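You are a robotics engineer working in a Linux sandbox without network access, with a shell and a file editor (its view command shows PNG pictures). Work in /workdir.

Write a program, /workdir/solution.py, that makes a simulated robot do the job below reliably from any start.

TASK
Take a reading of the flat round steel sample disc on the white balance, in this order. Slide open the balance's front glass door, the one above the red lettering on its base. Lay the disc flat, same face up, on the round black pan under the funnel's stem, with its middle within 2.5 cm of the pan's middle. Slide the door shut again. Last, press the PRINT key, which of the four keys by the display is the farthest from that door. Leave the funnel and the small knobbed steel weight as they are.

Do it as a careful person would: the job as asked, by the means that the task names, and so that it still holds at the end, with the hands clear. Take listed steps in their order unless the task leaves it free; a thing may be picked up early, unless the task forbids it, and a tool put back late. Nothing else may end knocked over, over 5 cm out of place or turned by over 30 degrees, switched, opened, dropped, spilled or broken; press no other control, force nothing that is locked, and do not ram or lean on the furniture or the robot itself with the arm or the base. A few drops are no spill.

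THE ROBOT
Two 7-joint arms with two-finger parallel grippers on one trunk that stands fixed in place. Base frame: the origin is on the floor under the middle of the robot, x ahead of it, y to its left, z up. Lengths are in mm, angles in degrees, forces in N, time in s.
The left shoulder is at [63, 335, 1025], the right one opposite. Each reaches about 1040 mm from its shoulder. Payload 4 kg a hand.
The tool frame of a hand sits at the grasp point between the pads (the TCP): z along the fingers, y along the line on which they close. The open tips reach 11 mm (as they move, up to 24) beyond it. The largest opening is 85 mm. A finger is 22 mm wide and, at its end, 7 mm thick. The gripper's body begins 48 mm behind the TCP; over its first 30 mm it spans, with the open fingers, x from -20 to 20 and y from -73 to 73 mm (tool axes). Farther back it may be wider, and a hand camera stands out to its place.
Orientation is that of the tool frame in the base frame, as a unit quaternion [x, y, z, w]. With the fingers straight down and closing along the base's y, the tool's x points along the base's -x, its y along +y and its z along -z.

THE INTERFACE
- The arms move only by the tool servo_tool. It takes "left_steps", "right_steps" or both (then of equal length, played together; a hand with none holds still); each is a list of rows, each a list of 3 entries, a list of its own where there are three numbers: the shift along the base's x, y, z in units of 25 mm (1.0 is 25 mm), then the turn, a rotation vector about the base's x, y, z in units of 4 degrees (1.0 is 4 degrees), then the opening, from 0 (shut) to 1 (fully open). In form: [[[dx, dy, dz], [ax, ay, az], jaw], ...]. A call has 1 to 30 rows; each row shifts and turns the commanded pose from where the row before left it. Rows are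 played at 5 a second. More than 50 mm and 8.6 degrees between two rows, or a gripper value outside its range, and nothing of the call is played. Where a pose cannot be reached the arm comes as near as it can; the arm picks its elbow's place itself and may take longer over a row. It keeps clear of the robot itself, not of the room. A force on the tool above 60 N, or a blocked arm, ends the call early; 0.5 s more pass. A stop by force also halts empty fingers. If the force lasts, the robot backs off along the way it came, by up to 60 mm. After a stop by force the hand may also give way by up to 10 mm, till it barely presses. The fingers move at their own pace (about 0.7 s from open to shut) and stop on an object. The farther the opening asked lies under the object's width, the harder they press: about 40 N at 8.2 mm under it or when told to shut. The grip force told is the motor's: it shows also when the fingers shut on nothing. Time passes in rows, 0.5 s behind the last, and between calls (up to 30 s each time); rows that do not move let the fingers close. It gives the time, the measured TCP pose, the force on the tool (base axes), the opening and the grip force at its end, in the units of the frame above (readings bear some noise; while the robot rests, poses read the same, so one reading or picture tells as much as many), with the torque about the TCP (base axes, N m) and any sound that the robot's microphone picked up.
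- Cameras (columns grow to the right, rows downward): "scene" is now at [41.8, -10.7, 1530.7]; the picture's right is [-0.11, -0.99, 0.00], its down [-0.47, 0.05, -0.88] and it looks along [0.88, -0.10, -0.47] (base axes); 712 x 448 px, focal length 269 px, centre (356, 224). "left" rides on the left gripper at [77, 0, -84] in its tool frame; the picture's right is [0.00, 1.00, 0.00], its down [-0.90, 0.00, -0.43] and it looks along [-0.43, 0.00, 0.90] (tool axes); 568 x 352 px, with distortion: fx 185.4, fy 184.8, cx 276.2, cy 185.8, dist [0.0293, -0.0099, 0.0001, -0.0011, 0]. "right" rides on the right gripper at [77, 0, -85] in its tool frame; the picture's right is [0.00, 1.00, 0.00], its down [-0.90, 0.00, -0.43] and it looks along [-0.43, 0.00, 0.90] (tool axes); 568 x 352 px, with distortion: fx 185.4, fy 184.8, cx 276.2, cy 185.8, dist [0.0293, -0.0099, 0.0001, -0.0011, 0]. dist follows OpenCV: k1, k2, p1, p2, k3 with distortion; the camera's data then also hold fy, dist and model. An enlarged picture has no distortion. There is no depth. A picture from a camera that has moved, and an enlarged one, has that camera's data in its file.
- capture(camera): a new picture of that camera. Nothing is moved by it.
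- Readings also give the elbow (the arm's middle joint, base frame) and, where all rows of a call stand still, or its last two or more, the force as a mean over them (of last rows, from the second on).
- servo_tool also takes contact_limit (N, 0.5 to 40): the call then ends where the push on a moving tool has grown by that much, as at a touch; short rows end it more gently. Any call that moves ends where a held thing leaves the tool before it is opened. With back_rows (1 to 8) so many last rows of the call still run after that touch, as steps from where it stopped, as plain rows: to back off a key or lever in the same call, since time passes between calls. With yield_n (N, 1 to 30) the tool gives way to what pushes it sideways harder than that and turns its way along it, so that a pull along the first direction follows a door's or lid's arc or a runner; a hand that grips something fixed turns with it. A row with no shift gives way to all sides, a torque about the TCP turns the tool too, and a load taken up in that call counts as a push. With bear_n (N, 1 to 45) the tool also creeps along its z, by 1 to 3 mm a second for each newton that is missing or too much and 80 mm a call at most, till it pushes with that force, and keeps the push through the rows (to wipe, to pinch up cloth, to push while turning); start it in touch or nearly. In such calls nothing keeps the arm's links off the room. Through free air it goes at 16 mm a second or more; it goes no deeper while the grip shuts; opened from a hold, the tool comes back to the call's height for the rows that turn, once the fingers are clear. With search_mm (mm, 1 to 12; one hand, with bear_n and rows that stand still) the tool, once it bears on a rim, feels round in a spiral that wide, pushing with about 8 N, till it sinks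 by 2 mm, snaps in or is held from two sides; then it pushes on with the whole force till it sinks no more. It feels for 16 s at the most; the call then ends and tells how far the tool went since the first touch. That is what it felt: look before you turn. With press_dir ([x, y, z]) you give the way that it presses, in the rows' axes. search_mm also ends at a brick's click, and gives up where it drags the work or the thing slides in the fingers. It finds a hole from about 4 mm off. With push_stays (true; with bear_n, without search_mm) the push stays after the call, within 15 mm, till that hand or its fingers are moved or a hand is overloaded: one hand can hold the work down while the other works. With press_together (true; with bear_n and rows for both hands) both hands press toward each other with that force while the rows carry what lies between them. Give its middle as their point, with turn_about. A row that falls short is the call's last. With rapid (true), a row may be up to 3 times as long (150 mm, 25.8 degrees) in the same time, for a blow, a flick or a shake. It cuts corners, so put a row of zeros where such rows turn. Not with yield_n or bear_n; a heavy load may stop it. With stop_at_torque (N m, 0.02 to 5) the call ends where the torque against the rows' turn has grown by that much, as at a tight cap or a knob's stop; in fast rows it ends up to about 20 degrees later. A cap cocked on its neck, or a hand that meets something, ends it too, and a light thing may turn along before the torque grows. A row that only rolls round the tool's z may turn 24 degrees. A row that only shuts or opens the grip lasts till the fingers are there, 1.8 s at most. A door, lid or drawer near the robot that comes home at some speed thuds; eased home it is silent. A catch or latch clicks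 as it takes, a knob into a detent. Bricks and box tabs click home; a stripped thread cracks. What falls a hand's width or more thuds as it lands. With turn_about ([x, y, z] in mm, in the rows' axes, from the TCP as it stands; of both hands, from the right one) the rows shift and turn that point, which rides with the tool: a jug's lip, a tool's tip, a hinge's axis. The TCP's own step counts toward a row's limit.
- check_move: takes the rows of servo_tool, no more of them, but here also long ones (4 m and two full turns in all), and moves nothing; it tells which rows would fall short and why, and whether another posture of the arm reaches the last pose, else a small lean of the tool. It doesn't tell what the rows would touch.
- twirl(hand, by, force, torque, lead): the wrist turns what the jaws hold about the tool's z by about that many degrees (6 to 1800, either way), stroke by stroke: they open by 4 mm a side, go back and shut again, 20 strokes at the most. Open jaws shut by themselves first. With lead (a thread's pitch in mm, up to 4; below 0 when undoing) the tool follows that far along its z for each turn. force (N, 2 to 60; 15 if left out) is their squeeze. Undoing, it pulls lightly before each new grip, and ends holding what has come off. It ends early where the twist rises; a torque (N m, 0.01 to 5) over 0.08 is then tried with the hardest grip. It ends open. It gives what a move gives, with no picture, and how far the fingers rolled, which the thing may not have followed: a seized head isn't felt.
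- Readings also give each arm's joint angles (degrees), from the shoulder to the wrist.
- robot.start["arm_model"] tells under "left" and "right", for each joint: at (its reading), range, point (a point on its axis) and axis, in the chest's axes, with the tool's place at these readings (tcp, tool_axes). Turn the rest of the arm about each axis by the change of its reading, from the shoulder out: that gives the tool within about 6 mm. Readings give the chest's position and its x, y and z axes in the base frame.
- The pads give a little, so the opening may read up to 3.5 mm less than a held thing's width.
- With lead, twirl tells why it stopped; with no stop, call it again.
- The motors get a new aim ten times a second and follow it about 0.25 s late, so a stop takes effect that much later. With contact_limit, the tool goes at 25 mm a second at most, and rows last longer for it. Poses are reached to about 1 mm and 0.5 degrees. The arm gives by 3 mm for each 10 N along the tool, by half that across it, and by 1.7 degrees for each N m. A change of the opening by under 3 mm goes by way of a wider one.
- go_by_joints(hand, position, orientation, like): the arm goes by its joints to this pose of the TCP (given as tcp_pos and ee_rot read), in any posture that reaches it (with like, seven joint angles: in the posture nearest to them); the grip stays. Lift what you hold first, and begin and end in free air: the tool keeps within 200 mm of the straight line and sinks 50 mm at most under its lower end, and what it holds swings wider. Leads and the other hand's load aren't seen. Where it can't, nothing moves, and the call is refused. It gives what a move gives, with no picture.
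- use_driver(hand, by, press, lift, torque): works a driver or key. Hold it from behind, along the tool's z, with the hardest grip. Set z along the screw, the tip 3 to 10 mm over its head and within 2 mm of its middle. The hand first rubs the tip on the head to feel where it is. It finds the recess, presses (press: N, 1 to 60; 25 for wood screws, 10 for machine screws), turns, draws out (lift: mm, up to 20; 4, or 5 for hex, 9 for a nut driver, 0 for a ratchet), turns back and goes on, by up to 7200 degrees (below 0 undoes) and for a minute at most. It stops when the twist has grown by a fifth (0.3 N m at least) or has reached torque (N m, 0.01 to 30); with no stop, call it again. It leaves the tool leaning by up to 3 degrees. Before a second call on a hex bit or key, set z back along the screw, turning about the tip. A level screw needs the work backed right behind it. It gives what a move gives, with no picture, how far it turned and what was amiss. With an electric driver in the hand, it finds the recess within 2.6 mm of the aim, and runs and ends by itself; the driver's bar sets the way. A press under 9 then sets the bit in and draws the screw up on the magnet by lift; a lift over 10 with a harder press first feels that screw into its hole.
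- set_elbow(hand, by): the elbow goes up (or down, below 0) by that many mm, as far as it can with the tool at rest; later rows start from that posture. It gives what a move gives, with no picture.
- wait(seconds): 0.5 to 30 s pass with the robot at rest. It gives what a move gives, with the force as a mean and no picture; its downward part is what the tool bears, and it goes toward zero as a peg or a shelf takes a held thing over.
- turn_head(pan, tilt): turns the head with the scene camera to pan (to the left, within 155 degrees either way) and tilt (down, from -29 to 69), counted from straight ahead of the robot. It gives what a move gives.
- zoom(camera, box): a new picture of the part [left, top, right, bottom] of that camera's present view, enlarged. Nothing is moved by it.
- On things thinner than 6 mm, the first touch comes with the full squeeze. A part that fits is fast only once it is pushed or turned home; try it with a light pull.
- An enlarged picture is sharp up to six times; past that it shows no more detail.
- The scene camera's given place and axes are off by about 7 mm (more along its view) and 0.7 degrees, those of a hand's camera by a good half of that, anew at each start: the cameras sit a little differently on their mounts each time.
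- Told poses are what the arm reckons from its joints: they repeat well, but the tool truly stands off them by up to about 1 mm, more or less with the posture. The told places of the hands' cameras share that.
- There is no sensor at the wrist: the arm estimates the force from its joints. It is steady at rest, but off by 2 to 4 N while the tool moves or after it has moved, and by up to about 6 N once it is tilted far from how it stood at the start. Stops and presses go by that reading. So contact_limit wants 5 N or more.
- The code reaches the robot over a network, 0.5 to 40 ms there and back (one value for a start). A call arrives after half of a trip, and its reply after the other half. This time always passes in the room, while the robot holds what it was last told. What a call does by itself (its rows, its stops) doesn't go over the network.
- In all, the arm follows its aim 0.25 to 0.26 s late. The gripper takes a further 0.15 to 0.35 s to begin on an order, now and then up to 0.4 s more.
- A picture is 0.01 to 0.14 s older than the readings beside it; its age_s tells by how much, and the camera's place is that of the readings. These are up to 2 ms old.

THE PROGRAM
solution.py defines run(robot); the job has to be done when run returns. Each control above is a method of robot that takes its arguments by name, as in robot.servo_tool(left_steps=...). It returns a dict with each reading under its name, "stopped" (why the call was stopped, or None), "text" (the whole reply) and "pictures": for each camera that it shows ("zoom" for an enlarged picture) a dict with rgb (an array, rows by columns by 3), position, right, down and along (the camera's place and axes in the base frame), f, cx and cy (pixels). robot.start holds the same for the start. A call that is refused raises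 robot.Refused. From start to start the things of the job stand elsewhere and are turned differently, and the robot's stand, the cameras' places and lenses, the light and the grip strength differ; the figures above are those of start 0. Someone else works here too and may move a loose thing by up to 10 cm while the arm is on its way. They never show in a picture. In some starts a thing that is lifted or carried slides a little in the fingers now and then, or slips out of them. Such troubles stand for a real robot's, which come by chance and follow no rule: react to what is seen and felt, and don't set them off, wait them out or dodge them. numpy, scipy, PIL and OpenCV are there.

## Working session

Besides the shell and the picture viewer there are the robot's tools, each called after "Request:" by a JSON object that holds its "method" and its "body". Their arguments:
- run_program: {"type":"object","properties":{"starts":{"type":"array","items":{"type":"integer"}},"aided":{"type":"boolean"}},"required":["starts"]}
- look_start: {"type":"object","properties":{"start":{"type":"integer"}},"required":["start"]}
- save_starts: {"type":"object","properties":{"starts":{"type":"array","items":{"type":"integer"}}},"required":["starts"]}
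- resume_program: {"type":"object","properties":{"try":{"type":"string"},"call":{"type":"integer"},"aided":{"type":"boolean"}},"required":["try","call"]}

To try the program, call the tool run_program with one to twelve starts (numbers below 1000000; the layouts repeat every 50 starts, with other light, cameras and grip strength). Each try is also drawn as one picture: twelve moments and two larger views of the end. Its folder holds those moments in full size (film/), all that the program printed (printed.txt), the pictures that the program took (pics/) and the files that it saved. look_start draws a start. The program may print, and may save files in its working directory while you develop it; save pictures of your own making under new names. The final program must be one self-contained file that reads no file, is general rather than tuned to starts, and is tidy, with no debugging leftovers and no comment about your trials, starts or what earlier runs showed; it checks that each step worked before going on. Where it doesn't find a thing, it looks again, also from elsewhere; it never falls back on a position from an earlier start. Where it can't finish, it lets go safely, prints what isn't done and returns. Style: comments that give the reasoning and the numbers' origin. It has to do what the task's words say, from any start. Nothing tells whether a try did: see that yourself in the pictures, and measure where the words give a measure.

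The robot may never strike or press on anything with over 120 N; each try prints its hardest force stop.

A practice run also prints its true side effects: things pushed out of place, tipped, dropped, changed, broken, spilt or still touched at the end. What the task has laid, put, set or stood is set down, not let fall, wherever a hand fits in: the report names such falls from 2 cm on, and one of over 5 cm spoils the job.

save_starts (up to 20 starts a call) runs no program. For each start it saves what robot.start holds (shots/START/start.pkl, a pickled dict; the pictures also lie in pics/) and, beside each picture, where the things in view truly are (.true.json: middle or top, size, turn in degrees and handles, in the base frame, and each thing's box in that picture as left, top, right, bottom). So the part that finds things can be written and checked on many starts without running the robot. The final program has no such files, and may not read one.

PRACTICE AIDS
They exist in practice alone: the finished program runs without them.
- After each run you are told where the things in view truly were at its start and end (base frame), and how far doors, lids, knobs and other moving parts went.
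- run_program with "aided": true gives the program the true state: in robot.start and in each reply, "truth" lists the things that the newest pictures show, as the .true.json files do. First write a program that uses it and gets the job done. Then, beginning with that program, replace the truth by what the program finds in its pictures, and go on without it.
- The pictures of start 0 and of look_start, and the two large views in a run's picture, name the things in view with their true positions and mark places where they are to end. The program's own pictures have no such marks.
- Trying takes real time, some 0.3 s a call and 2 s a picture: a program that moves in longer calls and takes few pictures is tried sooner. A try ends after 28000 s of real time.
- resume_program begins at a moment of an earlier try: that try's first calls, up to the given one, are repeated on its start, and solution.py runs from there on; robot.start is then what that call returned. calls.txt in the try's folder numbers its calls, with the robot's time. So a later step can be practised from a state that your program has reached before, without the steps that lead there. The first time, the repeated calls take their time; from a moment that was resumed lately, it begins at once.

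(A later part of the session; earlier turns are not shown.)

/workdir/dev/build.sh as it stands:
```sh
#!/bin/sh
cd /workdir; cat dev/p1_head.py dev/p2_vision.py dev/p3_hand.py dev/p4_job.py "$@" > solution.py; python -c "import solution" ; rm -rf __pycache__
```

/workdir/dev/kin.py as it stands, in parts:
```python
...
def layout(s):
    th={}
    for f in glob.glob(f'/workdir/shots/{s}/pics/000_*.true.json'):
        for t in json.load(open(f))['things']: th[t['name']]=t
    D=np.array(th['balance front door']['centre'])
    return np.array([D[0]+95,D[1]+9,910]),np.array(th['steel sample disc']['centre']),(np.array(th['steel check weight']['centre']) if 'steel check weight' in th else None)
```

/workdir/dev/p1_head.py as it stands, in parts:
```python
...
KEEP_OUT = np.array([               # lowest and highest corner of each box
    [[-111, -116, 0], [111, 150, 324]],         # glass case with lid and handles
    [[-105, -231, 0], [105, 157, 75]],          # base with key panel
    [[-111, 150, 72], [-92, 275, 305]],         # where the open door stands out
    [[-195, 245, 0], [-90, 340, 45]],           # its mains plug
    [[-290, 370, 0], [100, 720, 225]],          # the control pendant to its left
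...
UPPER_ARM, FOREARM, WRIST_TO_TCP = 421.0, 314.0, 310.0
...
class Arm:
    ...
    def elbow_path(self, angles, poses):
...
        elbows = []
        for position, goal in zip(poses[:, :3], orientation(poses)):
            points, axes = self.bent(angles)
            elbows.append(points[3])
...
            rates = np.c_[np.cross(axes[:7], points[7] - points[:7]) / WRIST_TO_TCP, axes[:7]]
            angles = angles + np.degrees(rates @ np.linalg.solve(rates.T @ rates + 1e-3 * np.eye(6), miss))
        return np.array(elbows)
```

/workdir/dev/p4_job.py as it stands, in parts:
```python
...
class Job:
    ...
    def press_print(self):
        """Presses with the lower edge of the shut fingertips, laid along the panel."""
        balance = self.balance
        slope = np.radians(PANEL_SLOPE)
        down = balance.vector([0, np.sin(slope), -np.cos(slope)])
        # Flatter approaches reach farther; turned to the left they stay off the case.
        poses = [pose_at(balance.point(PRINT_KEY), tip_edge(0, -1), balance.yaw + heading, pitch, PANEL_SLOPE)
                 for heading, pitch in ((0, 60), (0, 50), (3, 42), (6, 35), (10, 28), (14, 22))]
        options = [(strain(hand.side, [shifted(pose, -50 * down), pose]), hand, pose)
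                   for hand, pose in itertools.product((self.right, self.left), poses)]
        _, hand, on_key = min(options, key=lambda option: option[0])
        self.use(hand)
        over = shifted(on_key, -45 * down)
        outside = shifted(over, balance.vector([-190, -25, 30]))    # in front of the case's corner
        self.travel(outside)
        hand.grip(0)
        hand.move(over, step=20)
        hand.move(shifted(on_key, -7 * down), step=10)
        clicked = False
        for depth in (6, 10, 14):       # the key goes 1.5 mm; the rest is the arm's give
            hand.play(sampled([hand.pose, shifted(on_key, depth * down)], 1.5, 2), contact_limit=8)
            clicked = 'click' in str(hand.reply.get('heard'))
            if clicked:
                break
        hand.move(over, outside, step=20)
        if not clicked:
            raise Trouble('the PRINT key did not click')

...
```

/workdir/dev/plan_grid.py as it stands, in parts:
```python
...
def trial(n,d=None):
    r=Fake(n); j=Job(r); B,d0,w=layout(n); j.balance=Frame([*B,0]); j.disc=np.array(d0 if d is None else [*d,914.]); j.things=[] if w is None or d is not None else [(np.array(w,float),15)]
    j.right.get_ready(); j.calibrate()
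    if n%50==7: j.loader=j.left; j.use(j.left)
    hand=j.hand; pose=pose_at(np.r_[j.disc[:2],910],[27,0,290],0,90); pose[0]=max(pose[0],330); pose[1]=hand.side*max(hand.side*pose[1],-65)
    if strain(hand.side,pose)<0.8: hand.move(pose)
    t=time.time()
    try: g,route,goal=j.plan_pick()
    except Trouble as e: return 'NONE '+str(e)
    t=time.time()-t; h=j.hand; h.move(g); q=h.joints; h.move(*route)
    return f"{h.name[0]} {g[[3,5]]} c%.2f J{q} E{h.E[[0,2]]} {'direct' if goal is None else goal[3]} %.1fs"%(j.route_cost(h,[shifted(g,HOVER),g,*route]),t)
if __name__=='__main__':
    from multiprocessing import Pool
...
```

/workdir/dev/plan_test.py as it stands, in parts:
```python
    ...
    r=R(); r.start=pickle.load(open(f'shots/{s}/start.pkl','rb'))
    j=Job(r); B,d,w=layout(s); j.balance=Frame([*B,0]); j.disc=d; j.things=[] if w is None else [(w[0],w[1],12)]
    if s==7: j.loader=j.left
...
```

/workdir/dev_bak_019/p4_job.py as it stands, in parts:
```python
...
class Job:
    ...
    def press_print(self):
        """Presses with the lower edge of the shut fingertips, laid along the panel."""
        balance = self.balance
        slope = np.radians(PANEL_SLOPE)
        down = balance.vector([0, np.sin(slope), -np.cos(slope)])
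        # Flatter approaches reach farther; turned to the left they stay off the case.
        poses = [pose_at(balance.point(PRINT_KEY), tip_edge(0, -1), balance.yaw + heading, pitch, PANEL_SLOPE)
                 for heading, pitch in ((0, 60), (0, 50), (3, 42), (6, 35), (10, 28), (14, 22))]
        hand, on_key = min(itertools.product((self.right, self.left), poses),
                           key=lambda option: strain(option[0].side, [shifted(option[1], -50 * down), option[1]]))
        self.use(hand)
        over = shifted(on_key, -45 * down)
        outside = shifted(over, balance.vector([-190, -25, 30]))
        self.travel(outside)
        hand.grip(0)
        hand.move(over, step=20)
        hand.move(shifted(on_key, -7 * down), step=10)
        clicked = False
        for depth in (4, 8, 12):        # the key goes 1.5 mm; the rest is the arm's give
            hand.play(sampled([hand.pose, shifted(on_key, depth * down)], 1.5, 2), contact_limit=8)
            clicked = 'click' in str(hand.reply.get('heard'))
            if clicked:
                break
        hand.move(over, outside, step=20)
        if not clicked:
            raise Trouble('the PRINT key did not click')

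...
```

```bash
cd /workdir; cat runs/023*/dry.txt | sort -t, -k2 -n | cut -c1-210
```

```text
179 [261, -500] ok E [-45, 1272, 1060] | r -120 65 miss 1.1 [21, 7, 36, 129, 25, 53, -121] r -15 25 miss 0.8 [90, 53, 11, 79, 58, 73, -129]
29 [287, -493] ok E [-78, 1350, 1060] | r -120 25 miss 0.7 [20, 39, 10, 119, 39, 76, -159]
29 [282, -486] ok E [-79, 1352, 1061] | r -120 25 miss 0.5 [20, 38, 9, 119, 38, 77, -159]
29 [193, -482] ok E [-12, 1364, 1061] | r -120 25 miss 1.3 [35, 35, 22, 135, 33, 65, -161]
79 [275, -470] ok E [-75, 1351, 1061] | r -120 25 miss 1.5 [25, 38, 11, 120, 35, 76, -160]
129 [278, -454] ok E [-31, 1311, 1061] | r -120 65 miss 0.4 [25, 9, 31, 127, 21, 57, -127] r 0 25 miss 1.9 [91, 46, 11, 96, 73, 60, -137]
29 [206, -437] ok E [-99, 1360, 1060] | r -120 25 miss 0.8 [27, 36, 1, 129, 30, 77, -170]
79 [189, -429] ok E [-9, 1350, 1059] | r -120 25 miss 0.9 [44, 36, 20, 132, 24, 70, -162]
29 [287, -419] ok E [-64, 1356, 1061] | r -105 25 miss 0.7 [29, 37, -4, 123, 39, 80, -169]
29 [254, -416] ok E [-66, 1353, 1061] | r -120 25 miss 1.8 [28, 38, 2, 119, 30, 82, -166]
179 [220, -413] ok E [-89, 1317, 1061] | r -120 25 miss 1.8 [31, 37, 3, 125, 27, 79, -169]
179 [224, -413] ok E [-80, 1317, 1061] | r -120 25 miss 1.5 [31, 37, 3, 124, 27, 79, -168]
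179 [235, -407] ok E [-81, 1317, 1061] | r -120 25 miss 0.8 [30, 37, 3, 122, 27, 81, -167]
179 [198, -375] ok E [-81, 1319, 1061] | r -105 25 miss 0.8 [49, 35, 2, 131, 24, 76, -172]
29 [185, -369] ok E [-80, 1361, 1060] | r -105 25 miss 1.1 [48, 35, -2, 131, 23, 77, -175]
79 [186, -349] ok E [-76, 1349, 1061] | r -105 25 miss 0.9 [54, 36, 3, 128, 20, 78, -172]
29 [183, -313] ok E [-57, 1360, 1060] | r -90 25 miss 1.4 [66, 36, -1, 128, 20, 79, -175]
79 [225, -305] ok E [-52, 1357, 1062] | r -75 25 miss 0.8 [69, 35, -4, 130, 30, 78, -175]
29 [204, -300] ok E [-38, 1365, 1059] | r -75 25 miss 1.0 [75, 36, -3, 130, 26, 77, -175]
29 [190, -294] ok E [-58, 1365, 1060] | r -75 25 miss 1.3 [78, 36, -2, 130, 23, 78, -175]
29 [196, -293] ok E [-38, 1365, 1060] | r -75 25 miss 1.1 [76, 36, -3, 129, 24, 78, -175]
79 [236, -291] ok E [-54, 1356, 1060] | r -75 25 miss 1.5 [67, 37, -7, 127, 31, 80, -175]
179 [261, -282] ok E [-30, 1318, 1060] | r -75 25 miss 1.1 [68, 37, 0, 124, 33, 80, -169]
29 [182, -277] ok E [-19, 1362, 1060] | r -75 25 miss 0.5 [80, 36, -2, 127, 21, 80, -175]
29 [207, -269] ok E [-47, 1367, 1075] | r -60 25 miss 0.4 [86, 35, -4, 131, 28, 77, -175]
29 [179, -219] ok E [4, 1348, 1061] | r -75 25 miss 0.8 [90, 39, 9, 117, 17, 85, -166]
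179 [250, -207] ok E [8, 1272, 1061] | r -60 65 miss 0.3 [47, 7, -16, 128, 26, 61, -140] r -15 25 miss 1.6 [80, 54, -6, 78, 69, 83, -133]
79 [190, -185] ok E [8, 1335, 1059] | r -75 25 miss 1.9 [89, 42, 9, 109, 17, 89, -163]
179 [213, -175] ok E [11, 1269, 1060] | r -45 65 miss 2.0 [53, 6, -25, 130, 27, 61, -141] r -15 25 miss 0.3 [79, 54, -9, 78, 71, 85, -134]
79 [176, -171] ok E [14, 1331, 1061] | r -75 25 miss 1.1 [93, 43, 12, 107, 15, 90, -162]
79 [270, -147] ok E [28, 1345, 1074] | r -45 25 miss 1.6 [79, 40, -14, 117, 44, 87, -170]
179 [257, -128] ok E [53, 1270, 1059] | r -30 65 miss 2.0 [58, 9, -17, 127, 33, 56, -127] r -15 25 miss 1.6 [83, 54, -1, 77, 65, 80, -132]
129 [267, -122] ok E [53, 1325, 1060] | r -60 25 miss 1.1 [81, 44, 0, 102, 34, 92, -161]
179 [177, -115] ok E [46, 1304, 1061] | r -75 25 miss 1.5 [93, 47, 13, 96, 14, 97, -159]
29 [268, -101] ok E [64, 1317, 1061] | r -60 25 miss 1.0 [84, 46, 2, 98, 32, 93, -157]
79 [218, -97] ok E [51, 1317, 1076] | r -60 25 miss 1.0 [92, 45, 6, 98, 26, 94, -158]
29 [218, -89] ok E [45, 1312, 1075] | r -60 25 miss 0.8 [93, 46, 8, 97, 26, 94, -157]
129 [242, -86] ok E [61, 1312, 1061] | r -15 65 miss 0.6 [60, 10, -20, 126, 36, 53, -120] r 0 25 miss 0.7 [84, 47, 0, 95, 78, 67, -139]
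29 [277, -73] ok E [72, 1325, 1076] | r -45 25 miss 1.8 [84, 44, -6, 103, 43, 91, -160]
29 [225, -28] ok E [29, 1342, 1060] | r -30 65 miss 0.6 [76, 19, -7, 112, 28, 62, -130] r 0 25 miss 0.9 [97, 40, 19, 116, 80, 52, -151]
29 [281, -23] ok E [69, 1303, 1074] | r -45 25 miss 0.8 [89, 48, 1, 92, 41, 93, -151]
79 [219, -14] ok E [17, 1327, 1059] | r -45 65 miss 1.2 [85, 23, 6, 104, 19, 67, -134] r 0 25 miss 0.6 [94, 43, 15, 106, 75, 56, -144]
179 [196, -10] ok E [83, 1273, 1060] | r -45 65 miss 0.5 [77, 24, -8, 104, 23, 70, -142] r -15 25 miss 1.4 [87, 53, 5, 79, 62, 76, -131]
29 [194, 22] ok E [15, 1346, 1076] | r 0 90 miss 0.5 [62, 17, -8, 108, 3, 53, -72] r 0 25 miss 0.6 [96, 40, 13, 116, 78, 57, -152]
29 [203, 23] ok E [25, 1342, 1060] | r -45 65 miss 1.2 [81, 27, -3, 98, 21, 72, -139] r 0 25 miss 0.9 [96, 40, 19, 116, 80, 53, -152]
29 [239, 23] ok E [18, 1342, 1061] | r -15 65 miss 1.2 [79, 20, -3, 109, 31, 57, -116] r 0 25 miss 2.0 [96, 40, 19, 116, 80, 52, -151]
29 [281, 32] ok E [20, 1341, 1060] | r 0 65 miss 0.8 [72, 19, -4, 112, 35, 48, -100] r 0 25 miss 0.9 [97, 41, 20, 116, 80, 52, -151]
179 [218, 41] ok E [70, 1272, 1061] | r -45 65 miss 0.7 [81, 29, -1, 94, 21, 73, -136] r -15 25 miss 0.8 [88, 54, 8, 78, 59, 75, -129]
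29 [202, 43] ok E [20, 1342, 1062] | r -45 65 miss 1.4 [84, 29, 0, 94, 20, 73, -137] r 0 25 miss 1.4 [97, 40, 21, 116, 80, 51, -151]
29 [192, 58] ok E [18, 1346, 1077] | r 0 90 miss 0.5 [63, 21, -10, 102, 4, 56, -75] r 0 25 miss 1.0 [96, 40, 13, 116, 78, 57, -151]
129 [265, 60] ok E [56, 1310, 1061] | r 0 65 miss 1.2 [72, 22, -8, 107, 36, 52, -104] r 0 25 miss 0.6 [91, 47, 11, 96, 72, 60, -137]
129 [281, 101] ok E [48, 1308, 1058] | r 0 65 miss 0.4 [74, 26, -6, 100, 34, 53, -100] r 0 25 miss 0.7 [93, 47, 13, 96, 72, 59, -137]
79 [257, 113] ok E [31, 1327, 1060] | r 0 65 miss 1.4 [75, 27, -9, 98, 35, 56, -103] r 0 25 miss 1.3 [94, 43, 16, 106, 75, 55, -144]
179 [272, 140] ok E [54, 1267, 1058] | r 0 65 miss 0.5 [77, 30, -4, 92, 32, 57, -98] r -15 25 miss 0.5 [92, 54, 14, 78, 56, 72, -127]
29 [186, 141] ok E [-12, 1346, 1075] | r 0 90 miss 1.2 [75, 30, 0, 87, 0, 62, -75] r 0 25 miss 0.7 [96, 40, 14, 117, 78, 57, -152]
129 [223, 160] ok E [47, 1308, 1060] | r -30 65 miss 1.0 [84, 40, -1, 73, 23, 78, -122] r 0 25 miss 1.5 [93, 47, 14, 96, 71, 58, -137]
79 [223, 160] ok E [31, 1327, 1060] | r -30 65 miss 0.8 [83, 40, -3, 74, 24, 78, -123] r 0 25 miss 0.8 [94, 43, 15, 106, 75, 56, -144]
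79 [232, 162] ok E [17, 1329, 1061] | r -30 65 miss 0.8 [91, 40, 12, 74, 15, 75, -115] r 0 25 miss 1.0 [95, 43, 16, 107, 76, 55, -144]
179 [284, 168] ok E [66, 1270, 1059] | r 0 65 miss 0.6 [74, 34, -8, 86, 33, 60, -98] r -15 25 miss 1.6 [89, 54, 10, 78, 58, 74, -129]
179 [282, 203] ok E [48, 1268, 1060] | r 0 65 miss 1.1 [78, 38, -2, 78, 30, 62, -95] r -15 25 miss 1.5 [92, 54, 16, 78, 55, 71, -127]
129 [220, 214] ok E [38, 1308, 1060] | r 45 65 miss 0.7 [73, 28, -12, 96, 35, 39, -62] r 0 25 miss 1.1 [94, 47, 15, 96, 71, 58, -136]
79 [195, 217] ok E [18, 1328, 1062] | r 45 65 miss 1.0 [85, 27, 1, 97, 25, 37, -57] r 0 25 miss 0.9 [94, 43, 16, 106, 75, 55, -143]
179 [256, 225] ok E [48, 1268, 1060] | r 0 65 miss 0.5 [81, 40, -3, 74, 29, 65, -96] r -15 25 miss 0.2 [92, 54, 15, 79, 55, 71, -127]
179 [270, 229] ok E [46, 1267, 1060] | r 0 65 miss 0.5 [80, 41, -2, 72, 29, 66, -94] r -15 25 miss 1.2 [93, 54, 16, 78, 54, 71, -127]
```

```bash
cd /workdir; python - <<'EOF'
def edit(path, pairs):
    s=open(path).read()
    for a,b in pairs:
        assert s.count(a)==1,(path,s.count(a),a)
        s=s.replace(a,b)
    open(path,'w').write(s)
edit('dev/p4_job.py',[("for depth in (4, 8, 12):        #","for depth in (6, 10, 14):       #")])
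edit('dev/p1_head.py',[("""            miss = np.r_[(position - points[7]) / WRIST_TO_TCP, Rotation.from_matrix(goal @ axes[7:]).as_rotvec()]
""","""            turn = Rotation.from_matrix(goal @ axes[7:]).as_rotvec()
            miss = np.r_[(position - points[7]) / WRIST_TO_TCP, turn]
""")])
EOF
sh dev/build.sh; awk 'length>110{print FNR": "length}' solution.py
cat > dev/plan_moved.py <<'EOF'
import sys; sys.path.insert(0,'dev')
src=open('dev/plan_grid.py').read().split("if __name__")[0].replace("if w is None or d is not None else","if w is None else")
exec(src)
def cases():
    rnd=np.random.default_rng(1); out=[]
    for n in range(50):
        B,d,w=layout(n); k=0
        while k<6:
            a=rnd.uniform(0,6.283); p=d[:2]+rnd.uniform(55,100)*np.array([np.cos(a),np.sin(a)]); l=p-B[:2]
            if l[0]<-442+27: continue
            if any(np.linalg.norm(l-np.clip(l,lo[:2],hi[:2]))<30 for lo,hi in KEEP_OUT if lo[2]==0): continue
            if w is not None and np.linalg.norm(p-w[:2])<45: continue
            out.append((n,p)); k+=1
    return out
def one(c):
    try: return trial(*c)
    except Exception as e: return 'EXC '+repr(e)
if __name__=='__main__':
    from multiprocessing import Pool
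    C=cases()
    with Pool(2) as p: R=p.map(one,C)
    bad=0
    for (n,p),o in zip(C,R):
        B,d,w=layout(n)
        if not o[0] in 'rl' or float(o.split(' c')[1].split()[0])>0.85: bad+=1; print(n,'local',p-B[:2],'weight',None if w is None else w[:2]-B[:2],o)
    print(len(C),bad,sum(o[0]=='l' for o in R))
EOF
time OMP_NUM_THREADS=1 python dev/plan_moved.py
```

```text
300 0 6
real	1m25.208s
user	2m46.444s
sys	0m0.948s
```

```bash
cd /workdir; ls; ls dev; wc -l solution.py; cat dev/build.sh; sh dev/build.sh; python -c "import ast;ast.parse(open('solution.py').read())"; md5sum solution.py
```

```text
dev
dev_bak_013
dev_bak_019
pics
runs
shots
solution.py
start0
summ.py
ba.pkl
ba.py
build.sh
cal.pkl
collect.py
dat.py
drop.py
dry.py
e1.py
e2.py
e3.py
elbows.py
final_v1.py
iksim.py
kin.py
lib.py
mont.py
p1_head.py
p2_vision.py
p3_hand.py
p4_job.py
pk.py
plan_grid.py
plan_moved.py
plan_test.py
slips.py
spoil.py
spy.py
stand.py
stub.py
t0.py
t1.py
t2.py
t3.py
t5.py
v0.py
v1.py
1204 solution.py
#!/bin/sh
cd /workdir; cat dev/p1_head.py dev/p2_vision.py dev/p3_hand.py dev/p4_job.py "$@" > solution.py; python -c "import solution" ; rm -rf __pycache__
1199d36a9e079e71e1da7bdd69b45e4f  solution.py
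```

```bash
cd /workdir; sed -n 1,420p solution.py
```

```text
"""Weigh the steel sample disc: door open, disc on the pan, door shut, PRINT.

The hand cameras do all the looking. Each is first calibrated on its own
fingers; then a small edge model of the balance is fitted to its pictures.
Every contact (glass, door stops, table, pan, key) is found by a light touch.

Lengths are in mm, angles in degrees. A pose is [x, y, z, heading, bank, pitch]
of the TCP: pitch 0 has the fingers level and the camera on top, pitch 90 has
them straight down. The balance's frame has its origin on the table under the
middle of the pan, x from the front door inward, y to the left and z up.
"""
import itertools
from collections import namedtuple
from functools import partial

import cv2
import numpy as np
from scipy import ndimage
from scipy.optimize import least_squares
from scipy.signal import fftconvolve
from scipy.spatial.transform import Rotation

# The balance in its own frame, measured in enlarged pictures and by touch.
GLASS_X = -96.0                     # outer face of the front door
BAR_Y, BAR_WIDTH = -91.0, 8.0       # the door's upright handle bar, when shut
HANDLE_Z = 160.0                    # where the fingers take it, a little under its middle
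DOOR_TRAVEL = 160.0                 # it slides to the left
DOORWAY_Y = -15.0                   # middle of the 148 mm wide opening
SILL_Z, BASE_FRONT_X = 72.0, -105.0  # top of the door's track; the lettered face below it
PAN_RADIUS, PAN_Z = 69.8, 96.0
# A block, a rail and a strip on the pan leave one flat pocket near its middle
# that takes the disc; this is where the disc's middle lies in it.
POCKET = np.array([-11.0, -13.5])
PRINT_KEY = np.array([60.0, -185.0, 51.0])      # middle of its top
DISPLAY = np.array([0.1, -145.4, 61.1])         # middle of its face
PANEL_SLOPE = 16.3                  # the key panel falls away to the right
KEEP_OUT = np.array([               # lowest and highest corner of each box
    [[-111, -116, 0], [111, 150, 324]],         # glass case with lid and handles
    [[-105, -231, 0], [105, 157, 75]],          # base with key panel
    [[-111, 150, 72], [-92, 275, 305]],         # where the open door stands out
    [[-195, 245, 0], [-90, 340, 45]],           # its mains plug
    [[-290, 370, 0], [100, 720, 225]],          # the control pendant to its left
    [[-40, -1050, 0], [400, -595, 510]]])       # the cabinet to its right
TABLE_EDGE_X = -442.0
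BENCH_HEIGHT = 900.0                # a usual one; only a first guess

DISC_RADIUS, DISC_HEIGHT = 25.0, 8.0
LABEL_RADIUS = 12.0                 # the round label that marks its top face
THING_RADIUS, THING_HEIGHT = 12.0, 45.0     # allowed for the weight: 22 by 40 mm

# The robot: shoulder, link lengths and joint ranges as its arm model has them.
SHOULDER = np.array([63.0, 335.0, 1025.0])
UPPER_ARM, FOREARM, WRIST_TO_TCP = 421.0, 314.0, 310.0
PAD_HALF_WIDTH, MAX_OPENING = 11.0, 85.0
READY_JOINTS = [44, 3, 11, 74, 0, 101, -33]     # upright, elbow able to swing outward
# An elbow behind this x may come round the head's mast; under this z, the forearm nears the table.
ELBOW_LIMITS = np.array([-110.0, -np.inf, 1120.0])
MOUNT_SPREAD = [3, 3, 6, 0.35, 0.35, 0.35]      # a hand camera's error: mm, then degrees
UPRIGHT, DOWN = np.eye(3), np.array([0, 0, -1.0])
LEVEL = np.array([[0, 0, 1], [0, -1, 0], [1, 0, 0]])    # tool axes at zero angles
# Balls (x, y, z, radius in the tool frame) that enclose fingers, knuckles,
# body, wrist and cameras.
HAND_BALLS = np.array(
    [[0, s * y, z, r] for s in (-1, 1) for y, z, r in
     [(37, 10, 12), (40, -12, 14), (48, -40, 19), (54, -72, 20), (20, -60, 22)]]
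    + [[0, 0, z, r] for z, r in [(-100, 39), (-140, 40), (-190, 46), (-250, 46), (-310, 55)]]
    + [[77, 0, -90, 25], [50, 0, -120, 22], [55, -40, -165, 25], [55, 40, -165, 25]], float)

# At this pitch the hand passes under the lid, while its body still clears the
# table and the pan by about 20 mm.
LOW_PITCH = 25.0
# From a low grasp, this pitch leans the disc 18 degrees past upright: twice what
# it needs to tip over. The camera, then underneath, is still 20 mm off the table.
OVER_PITCH = 133.0
PICK_OPENING = 68.0                 # 9 mm of room on either side of the disc
RELEASE_OPENING = 58.0              # enough to let go, and narrow enough for the doorway
PUSH_OPENING = 16.0                 # two tips this far apart keep a rim centred between them
HOVER = np.array([0, 0, 80.0])      # over a grasp, well above the weight
TOUCH = 6.0                         # N; the force estimate wanders by up to 4 N


class Trouble(Exception):
    """A step did not work out; the text says which."""


# ---------------------------------------------------------------- geometry

def orientation(pose):
    """The tool's axes (as columns) for a pose, or for each of many poses."""
    return Rotation.from_euler('ZXY', np.asarray(pose)[..., 3:], degrees=True).as_matrix() @ LEVEL


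def pose_at(point, offset, heading, pitch, bank=0.0):
    """The pose that puts `offset` (tool frame) on `point`."""
    pose = np.r_[point, heading, bank, pitch]
    pose[:3] -= orientation(pose) @ offset
    return pose


def from_tool(pose, points):
    return points @ orientation(pose).T + pose[:3]


def to_tool(pose, points):
    return (points - pose[:3]) @ orientation(pose)


def shifted(pose, by):
    return pose + np.r_[by, 0, 0, 0]


def sampled(poses, step, turn):
    """Poses along straight lines through `poses`, without the first one."""
    parts = []
    for a, b in zip(poses, poses[1:]):
        count = max(np.linalg.norm((b - a)[:3]) / step, np.abs((b - a)[3:]).sum() / turn, 1)
        parts.append(np.linspace(a, b, int(np.ceil(count)) + 1)[1:])
    return np.vstack(parts)


def tip_edge(opening, side):
    """Upper (side 1) or lower (side -1) edge of the fingertips, tool frame.

    The pads swing on 57.5 mm links, so they reach 11 mm past the TCP when open
    and 24 mm when shut.
    """
    reach = np.sqrt(57.5 ** 2 - (37 - (MAX_OPENING - opening) / 2) ** 2) - 33
    return np.array([side * PAD_HALF_WIDTH, 0, reach])


def disc_seat(pitch):
    """Where the middle of the disc belongs in the tool frame for a rim grasp.

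    The pads' lowest edge is 1 mm over the table. The rim gets the most room for
    error in the middle of the stretch of pad that lies within 5 mm of that edge.
    """
    slope = np.tan(np.radians(min(pitch, 89.9)))
    ahead = (min(5 * slope, 2 * PAD_HALF_WIDTH) - 5 / slope) / 2
    return (tip_edge(2 * DISC_RADIUS, -1)
            + orientation([0, 0, 0, 0, 0, pitch]).T @ [ahead, 0, DISC_HEIGHT / 2 - 1])


def leaning(lean, turn=0):
    """The axes of a disc that leans inward, in the balance's frame; x runs up its face."""
    return Rotation.from_euler('ZY', [turn, -lean], degrees=True).as_matrix()


class Frame:
    """An upright frame: the balance's place in the base frame."""

    def __init__(self, place):
        self.origin, self.yaw = np.array(place[:3], float), float(place[3])
        self.axes = Rotation.from_euler('z', self.yaw, degrees=True).as_matrix()

    def point(self, local):
        return np.asarray(local, float) @ self.axes.T + self.origin

    def vector(self, local):
        return self.axes @ local

    def local(self, point):
        return (np.asarray(point, float) - self.origin) @ self.axes

    def pose(self, local, offset=(0, 0, 0), pitch=LOW_PITCH):
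        """Facing the door, with `offset` (tool frame) on the point `local`."""
        return pose_at(self.point(local), offset, self.yaw, pitch)


def strain(side, poses):
    """How awkward the worst of these poses is for an arm: 0 is easy, 1 is too much.

    The joint angles are those of the plain elbow-up posture. The elbow can also
    swing, so this only ranks choices; Hand.can_follow has the last word.
    """
    poses = np.atleast_2d(poses)
    mirror = np.array([1, -side, 1])            # the left arm is the right one mirrored
    axes = orientation(poses)
    x, z = axes[..., 0] * mirror, axes[..., 2] * mirror
    wrist = poses[:, :3] * mirror - WRIST_TO_TCP * z - SHOULDER * [1, -1, 1]
    far = np.linalg.norm(wrist, axis=1)
    cosine = (FOREARM ** 2 + far ** 2 - UPPER_ARM ** 2) / (2 * FOREARM * far)
    slope = np.arcsin(wrist[:, 2] / far) - np.arccos(np.clip(cosine, -1, 1))
    bearing = np.arctan2(wrist[:, 1], wrist[:, 0])
    forearm = np.c_[np.cos(slope) * np.cos(bearing), np.cos(slope) * np.sin(bearing), np.sin(slope)]
    across = np.c_[-np.sin(bearing), np.cos(bearing), 0 * bearing]

    def dot(a, b):
        return (a * b).sum(axis=1)

    twist = np.degrees(np.arctan2(-dot(z, across), dot(z, np.cross(across, forearm))))
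    bend = np.degrees(np.arccos(np.clip(dot(z, forearm), -1, 1)))
    spin = np.degrees(np.arctan2(dot(x, np.cross(forearm, z)), dot(x, forearm)))
    return max(0.0, np.max([
        (far - 660) / 65, (330 - far) / 80,     # the elbow's range gives 243 to 735 mm
        (np.abs(twist) - 110) / 60, (bend - 95) / 25, (np.abs(spin) - 140) / 45,
        (35 - bend) / 45,                       # a straight wrist may flip over
        (110 - wrist[:, 0] - SHOULDER[0]) / 90]))       # the trunk and head are there


class Arm:
    """An arm's joints, from the robot's own arm model."""

    def __init__(self, start, name):
        model, chest = start['arm_model'][name], np.array(start['chest axes'])
        self.angles = np.array(model['at'])
        self.points = np.vstack([model['point'], model['tcp']]) @ chest + start['chest position']
        self.axes = np.vstack([model['axis'], model['tool_axes']]) @ chest

    def bent(self, angles):
        """A point on each joint's axis, then the TCP; each joint's axis, then the tool's three."""
        points, axes = self.points.copy(), self.axes.copy()
        for joint, angle in enumerate(angles - self.angles):
            turn = Rotation.from_rotvec(axes[joint] * angle, degrees=True).as_matrix().T
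            points[joint:] = (points[joint:] - points[joint]) @ turn + points[joint]
            axes[joint:] = axes[joint:] @ turn
        return points, axes

    def elbow_path(self, angles, poses):
        """Where the elbow goes along closely spaced poses: the controller turns the joints the least."""
        elbows = []
        for position, goal in zip(poses[:, :3], orientation(poses)):
            points, axes = self.bent(angles)
            elbows.append(points[3])
            turn = Rotation.from_matrix(goal @ axes[7:]).as_rotvec()
            miss = np.r_[(position - points[7]) / WRIST_TO_TCP, turn]
            rates = np.c_[np.cross(axes[:7], points[7] - points[:7]) / WRIST_TO_TCP, axes[:7]]
            angles = angles + np.degrees(rates @ np.linalg.solve(rates.T @ rates + 1e-3 * np.eye(6), miss))
        return np.array(elbows)


# ---------------------------------------------------------------- pictures

class Picture:
    """A hand camera's picture and the way from the base frame into it.

    `mount` is how far the camera truly sits from its told place: a shift and a
    turn in its own axes.
    """

    def __init__(self, data, mount):
        self.data, self.mount = data, mount
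        self.position = np.array(data['position'])
        self.axes = np.array([data['right'], data['down'], data['along']])
        self.gray = cv2.GaussianBlur(data['rgb'].astype(np.float32).mean(axis=2), (0, 0), 0.8)

    def pixels(self, points, mount=None):
        mount = self.mount if mount is None else mount
        turn = Rotation.from_rotvec(mount[3:], degrees=True).as_matrix()
        seen = ((points - self.position) @ self.axes.T - mount[:3]) @ turn
        flat = seen[..., :2] / np.maximum(seen[..., 2:], 1)
        k1, k2 = self.data.get('dist', (0, 0))[:2]      # the other terms are under a pixel
        square = np.minimum((flat ** 2).sum(axis=-1, keepdims=True), 4)
        return (flat * (1 + k1 * square + k2 * square ** 2) * self.data['f']
                + [self.data['cx'], self.data['cy']])

    def on_level(self, pixel, z):
        """Roughly the point at height `z` that is seen at a pixel."""
        ray = np.r_[pixel - [self.data['cx'], self.data['cy']], self.data['f']] @ self.axes
        return self.position + ray * (z - self.position[2]) / min(ray[2], -1)

    def at(self, pixels):
        """The brightness at these pixels; NaN outside the picture."""
        return ndimage.map_coordinates(self.gray, [pixels[..., 1], pixels[..., 0]], order=1, cval=np.nan)


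def peaks(score, apart, least):
    """Indices of the local maxima over `least`, the highest first."""
    found = np.argwhere((score == ndimage.maximum_filter(score, apart)) & (score > least))
    return [tuple(index) for index in found[np.argsort(-score[tuple(found.T)])]]


# An edge is a list of short strokes (pairs of points), drawn with the darker
# side on their left as the camera sees them.

def strokes(start, end, count):
    along = np.linspace(0, 1, count)[:, None] + [0, 0.01]
    return start + np.subtract(end, start) * along[..., None]


def finger_edge(side):
    """Outline of an open finger's pad against the table: top, end and underside."""
    y = side * 42.9
    return np.vstack([strokes([9.4, y + 5 * side, 8.9], [9.4, y + 2 * side, 8.9], 8),
                      strokes([5, y, 10], [-5, y, 10], 8),
                      strokes([-11, y, 4], [-11, y, -21], 16)])[:, ::side]


def pan_edge():
    """The far half of the pan's rim, which stands out against the case's floor."""
    angles = np.radians(np.linspace(-95, 95, 40)[:, None] + [0, 0.1])
    return np.stack([PAN_RADIUS * np.cos(angles), PAN_RADIUS * np.sin(angles), PAN_Z + 0 * angles], -1)


def display_edge():
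    """Outer and inner outline of the display's red frame, 124.7 by 37.9 mm and 3.4 mm wide."""
    slope = np.radians(PANEL_SLOPE)
    panel = np.array([[1, 0, 0], [0, np.cos(slope), np.sin(slope)]])
    parts = []
    for inset, way in ((0, 1), (3.4, -1)):
        corners = np.array([[-1, -1], [1, -1], [1, 1], [-1, 1], [-1, -1]]) * ([62.35, 18.95] - np.r_[inset])
        for a, b, count in zip(corners, corners[1:], (12, 6, 12, 6)):
            margin = 5 * np.sign(b - a)
            parts.append(strokes(a + margin, b - margin, count)[:, ::way])
    return np.vstack(parts) @ panel + DISPLAY


def match_edge(picture, pixels, reach):
    """Finds an edge within `reach` pixels of where it is expected.

    The edge is first shifted as a whole, then each stroke goes to the nearest
    step in brightness. Returns those places, their normals (zero where there is
    no step) and the share of the edge that shows.
    """
    along = pixels[:, 1] - pixels[:, 0]
    along /= np.linalg.norm(along, axis=1, keepdims=True)
    normals = along[:, ::-1] * [-1, 1]

    def rise(places, width):
        return np.nan_to_num(picture.at(places + width * normals) - picture.at(places - width * normals))

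    span = np.arange(-reach, reach + 1, 2.0)
    shifts = np.stack(np.meshgrid(span, span), -1).reshape(-1, 1, 2)
    shares = np.tanh(rise(pixels[:, 0] + shifts, 2) / 20).mean(axis=1)
    places = pixels[:, 0] + shifts[shares.argmax()]
    offsets = np.arange(-4, 4.1, 0.25)
    rises = sum(rise(places + offsets[:, None, None] * normals + k * along, 1) for k in (-2, 0, 2)) / 3
    places += offsets[rises.argmax(axis=0), None] * normals
    return places, normals * (rises.max(axis=0) > 4)[:, None], shares.max()


def fit_views(views, mount, place, spread):
    """Adjusts a camera's mount and the balance's place till the edges match.

    Each view is (picture, edge, whether the edge is in the balance's frame).
    `spread` is how uncertain the six and the four numbers are beforehand.
    Returns the new mount and place, and the share that shows of the faintest edge.
    """
    prior = np.r_[mount, place]

    def project(numbers):
        return [picture.pixels(Frame(numbers[6:]).point(edge) if on_balance else edge, numbers[:6])
                for picture, edge, on_balance in views]

    def misses(numbers):
        seen = np.vstack(project(numbers))[:, 0]
        apart = ((seen - np.vstack(places)) * np.vstack(normals)).sum(axis=1)
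        # Far misses count for little. Neighbours share their errors, hence the third.
        return np.r_[np.arcsinh(apart) / 3, (numbers - prior) / spread]

    numbers = prior
    for reach in (60, 10, 2):       # pixels: first as far as a mount can be off, then ever closer
        places, normals, shares = zip(*[match_edge(view[0], pixels, reach)
                                        for view, pixels in zip(views, project(numbers))])
        numbers = least_squares(misses, numbers, x_scale=spread).x
    return numbers[:6], numbers[6:], min(shares)


def display_guesses(picture):
    """Pixels where pale green lies next to red, as in the display; the likeliest first."""
    rgb = picture.data['rgb'].astype(np.float32) + 10
    rgb /= np.median(rgb[picture.gray > np.median(picture.gray)], axis=0)   # the table is white
    red, green, blue = np.moveaxis(cv2.GaussianBlur(rgb, (0, 0), 0.8), -1, 0)
    greenness = np.maximum(cv2.GaussianBlur(green - (red + blue) / 2, (0, 0), 6), 0)
    redness = cv2.GaussianBlur(np.maximum(red - green - 0.02, 0), (0, 0), 9)
    return [np.array(index[::-1]) for index in peaks(greenness * np.sqrt(redness), 41, 0)]


class Plan:
    """A picture redrawn true to scale in one plane, that of the first two `axes`."""

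    def __init__(self, picture, middle, reach, cell, axes=UPRIGHT):
        span = np.arange(-reach, reach + cell / 2, cell)
        self.points = middle + np.stack(np.meshgrid(span, span, indexing='ij'), -1) @ axes[:, :2].T
        self.gray, self.cell = picture.at(picture.pixels(self.points)), cell
        # The change of log brightness does not depend on the exposure. It is kept
        # with its angle doubled, as shiny steel may be lighter or darker than the table.
        slope_x, slope_y = np.gradient(np.log(self.gray + 20))
        self.edges = np.nan_to_num(slope_x + 1j * slope_y) ** 2

    def roundness(self, radius):
        """For each cell, the share of a circle round it that is lined by an edge."""
        edges = ndimage.gaussian_filter(self.edges, 1)
        edges /= ndimage.gaussian_filter(np.abs(self.edges), 1) + 0.012 ** 2    # grain is fainter
        cells = int(radius / self.cell) + 3
        x, y = np.mgrid[-cells:cells + 1, -cells:cells + 1]
        ring = np.exp(-((np.hypot(x, y) - radius / self.cell) / 0.8) ** 2)
        return fftconvolve(edges, ring / ring.sum() * np.exp(-2j * np.arctan2(y, x)), 'same').real

    def spots(self, where):
        """Points of the cells `where` that have edges of all directions close by.

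        The weight's reflections score about twice the limit, stains on the table half of it.
        """
        edges, blur = self.edges * where, 7 / self.cell
        score = ndimage.gaussian_filter(np.abs(edges), blur) - np.abs(ndimage.gaussian_filter(edges, blur))
        return [self.points[index] for index in peaks(score, int(40 / self.cell), 0.035 ** 2)]


# The disc's middle, and the shares that show of its rim and of its label's.
Sighting = namedtuple('Sighting', 'middle rim label')


def locate_disc(picture, expected, reach, axes=UPRIGHT):
    """The disc within `reach` of where it is expected, or None.

    A finger or glare may hide a third of its rim; nothing else here is as round at this size.
    """
    to_top = axes[:, 2] * DISC_HEIGHT / 2
    plan = Plan(picture, expected + to_top, reach + DISC_RADIUS + 3, 0.5, axes)
    rim, label = plan.roundness(DISC_RADIUS - 0.4), plan.roundness(LABEL_RADIUS)   # the rim is chamfered
    best = np.unravel_index((rim + label / 2).argmax(), rim.shape)
    return Sighting(plan.points[best] - to_top, rim[best], label[best]) if rim[best] > 0.65 else None


# ---------------------------------------------------------------- one hand

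class Hand:
    """Moves one arm along straight lines, keeps its readings and works its camera."""

    def __init__(self, robot, name):
```

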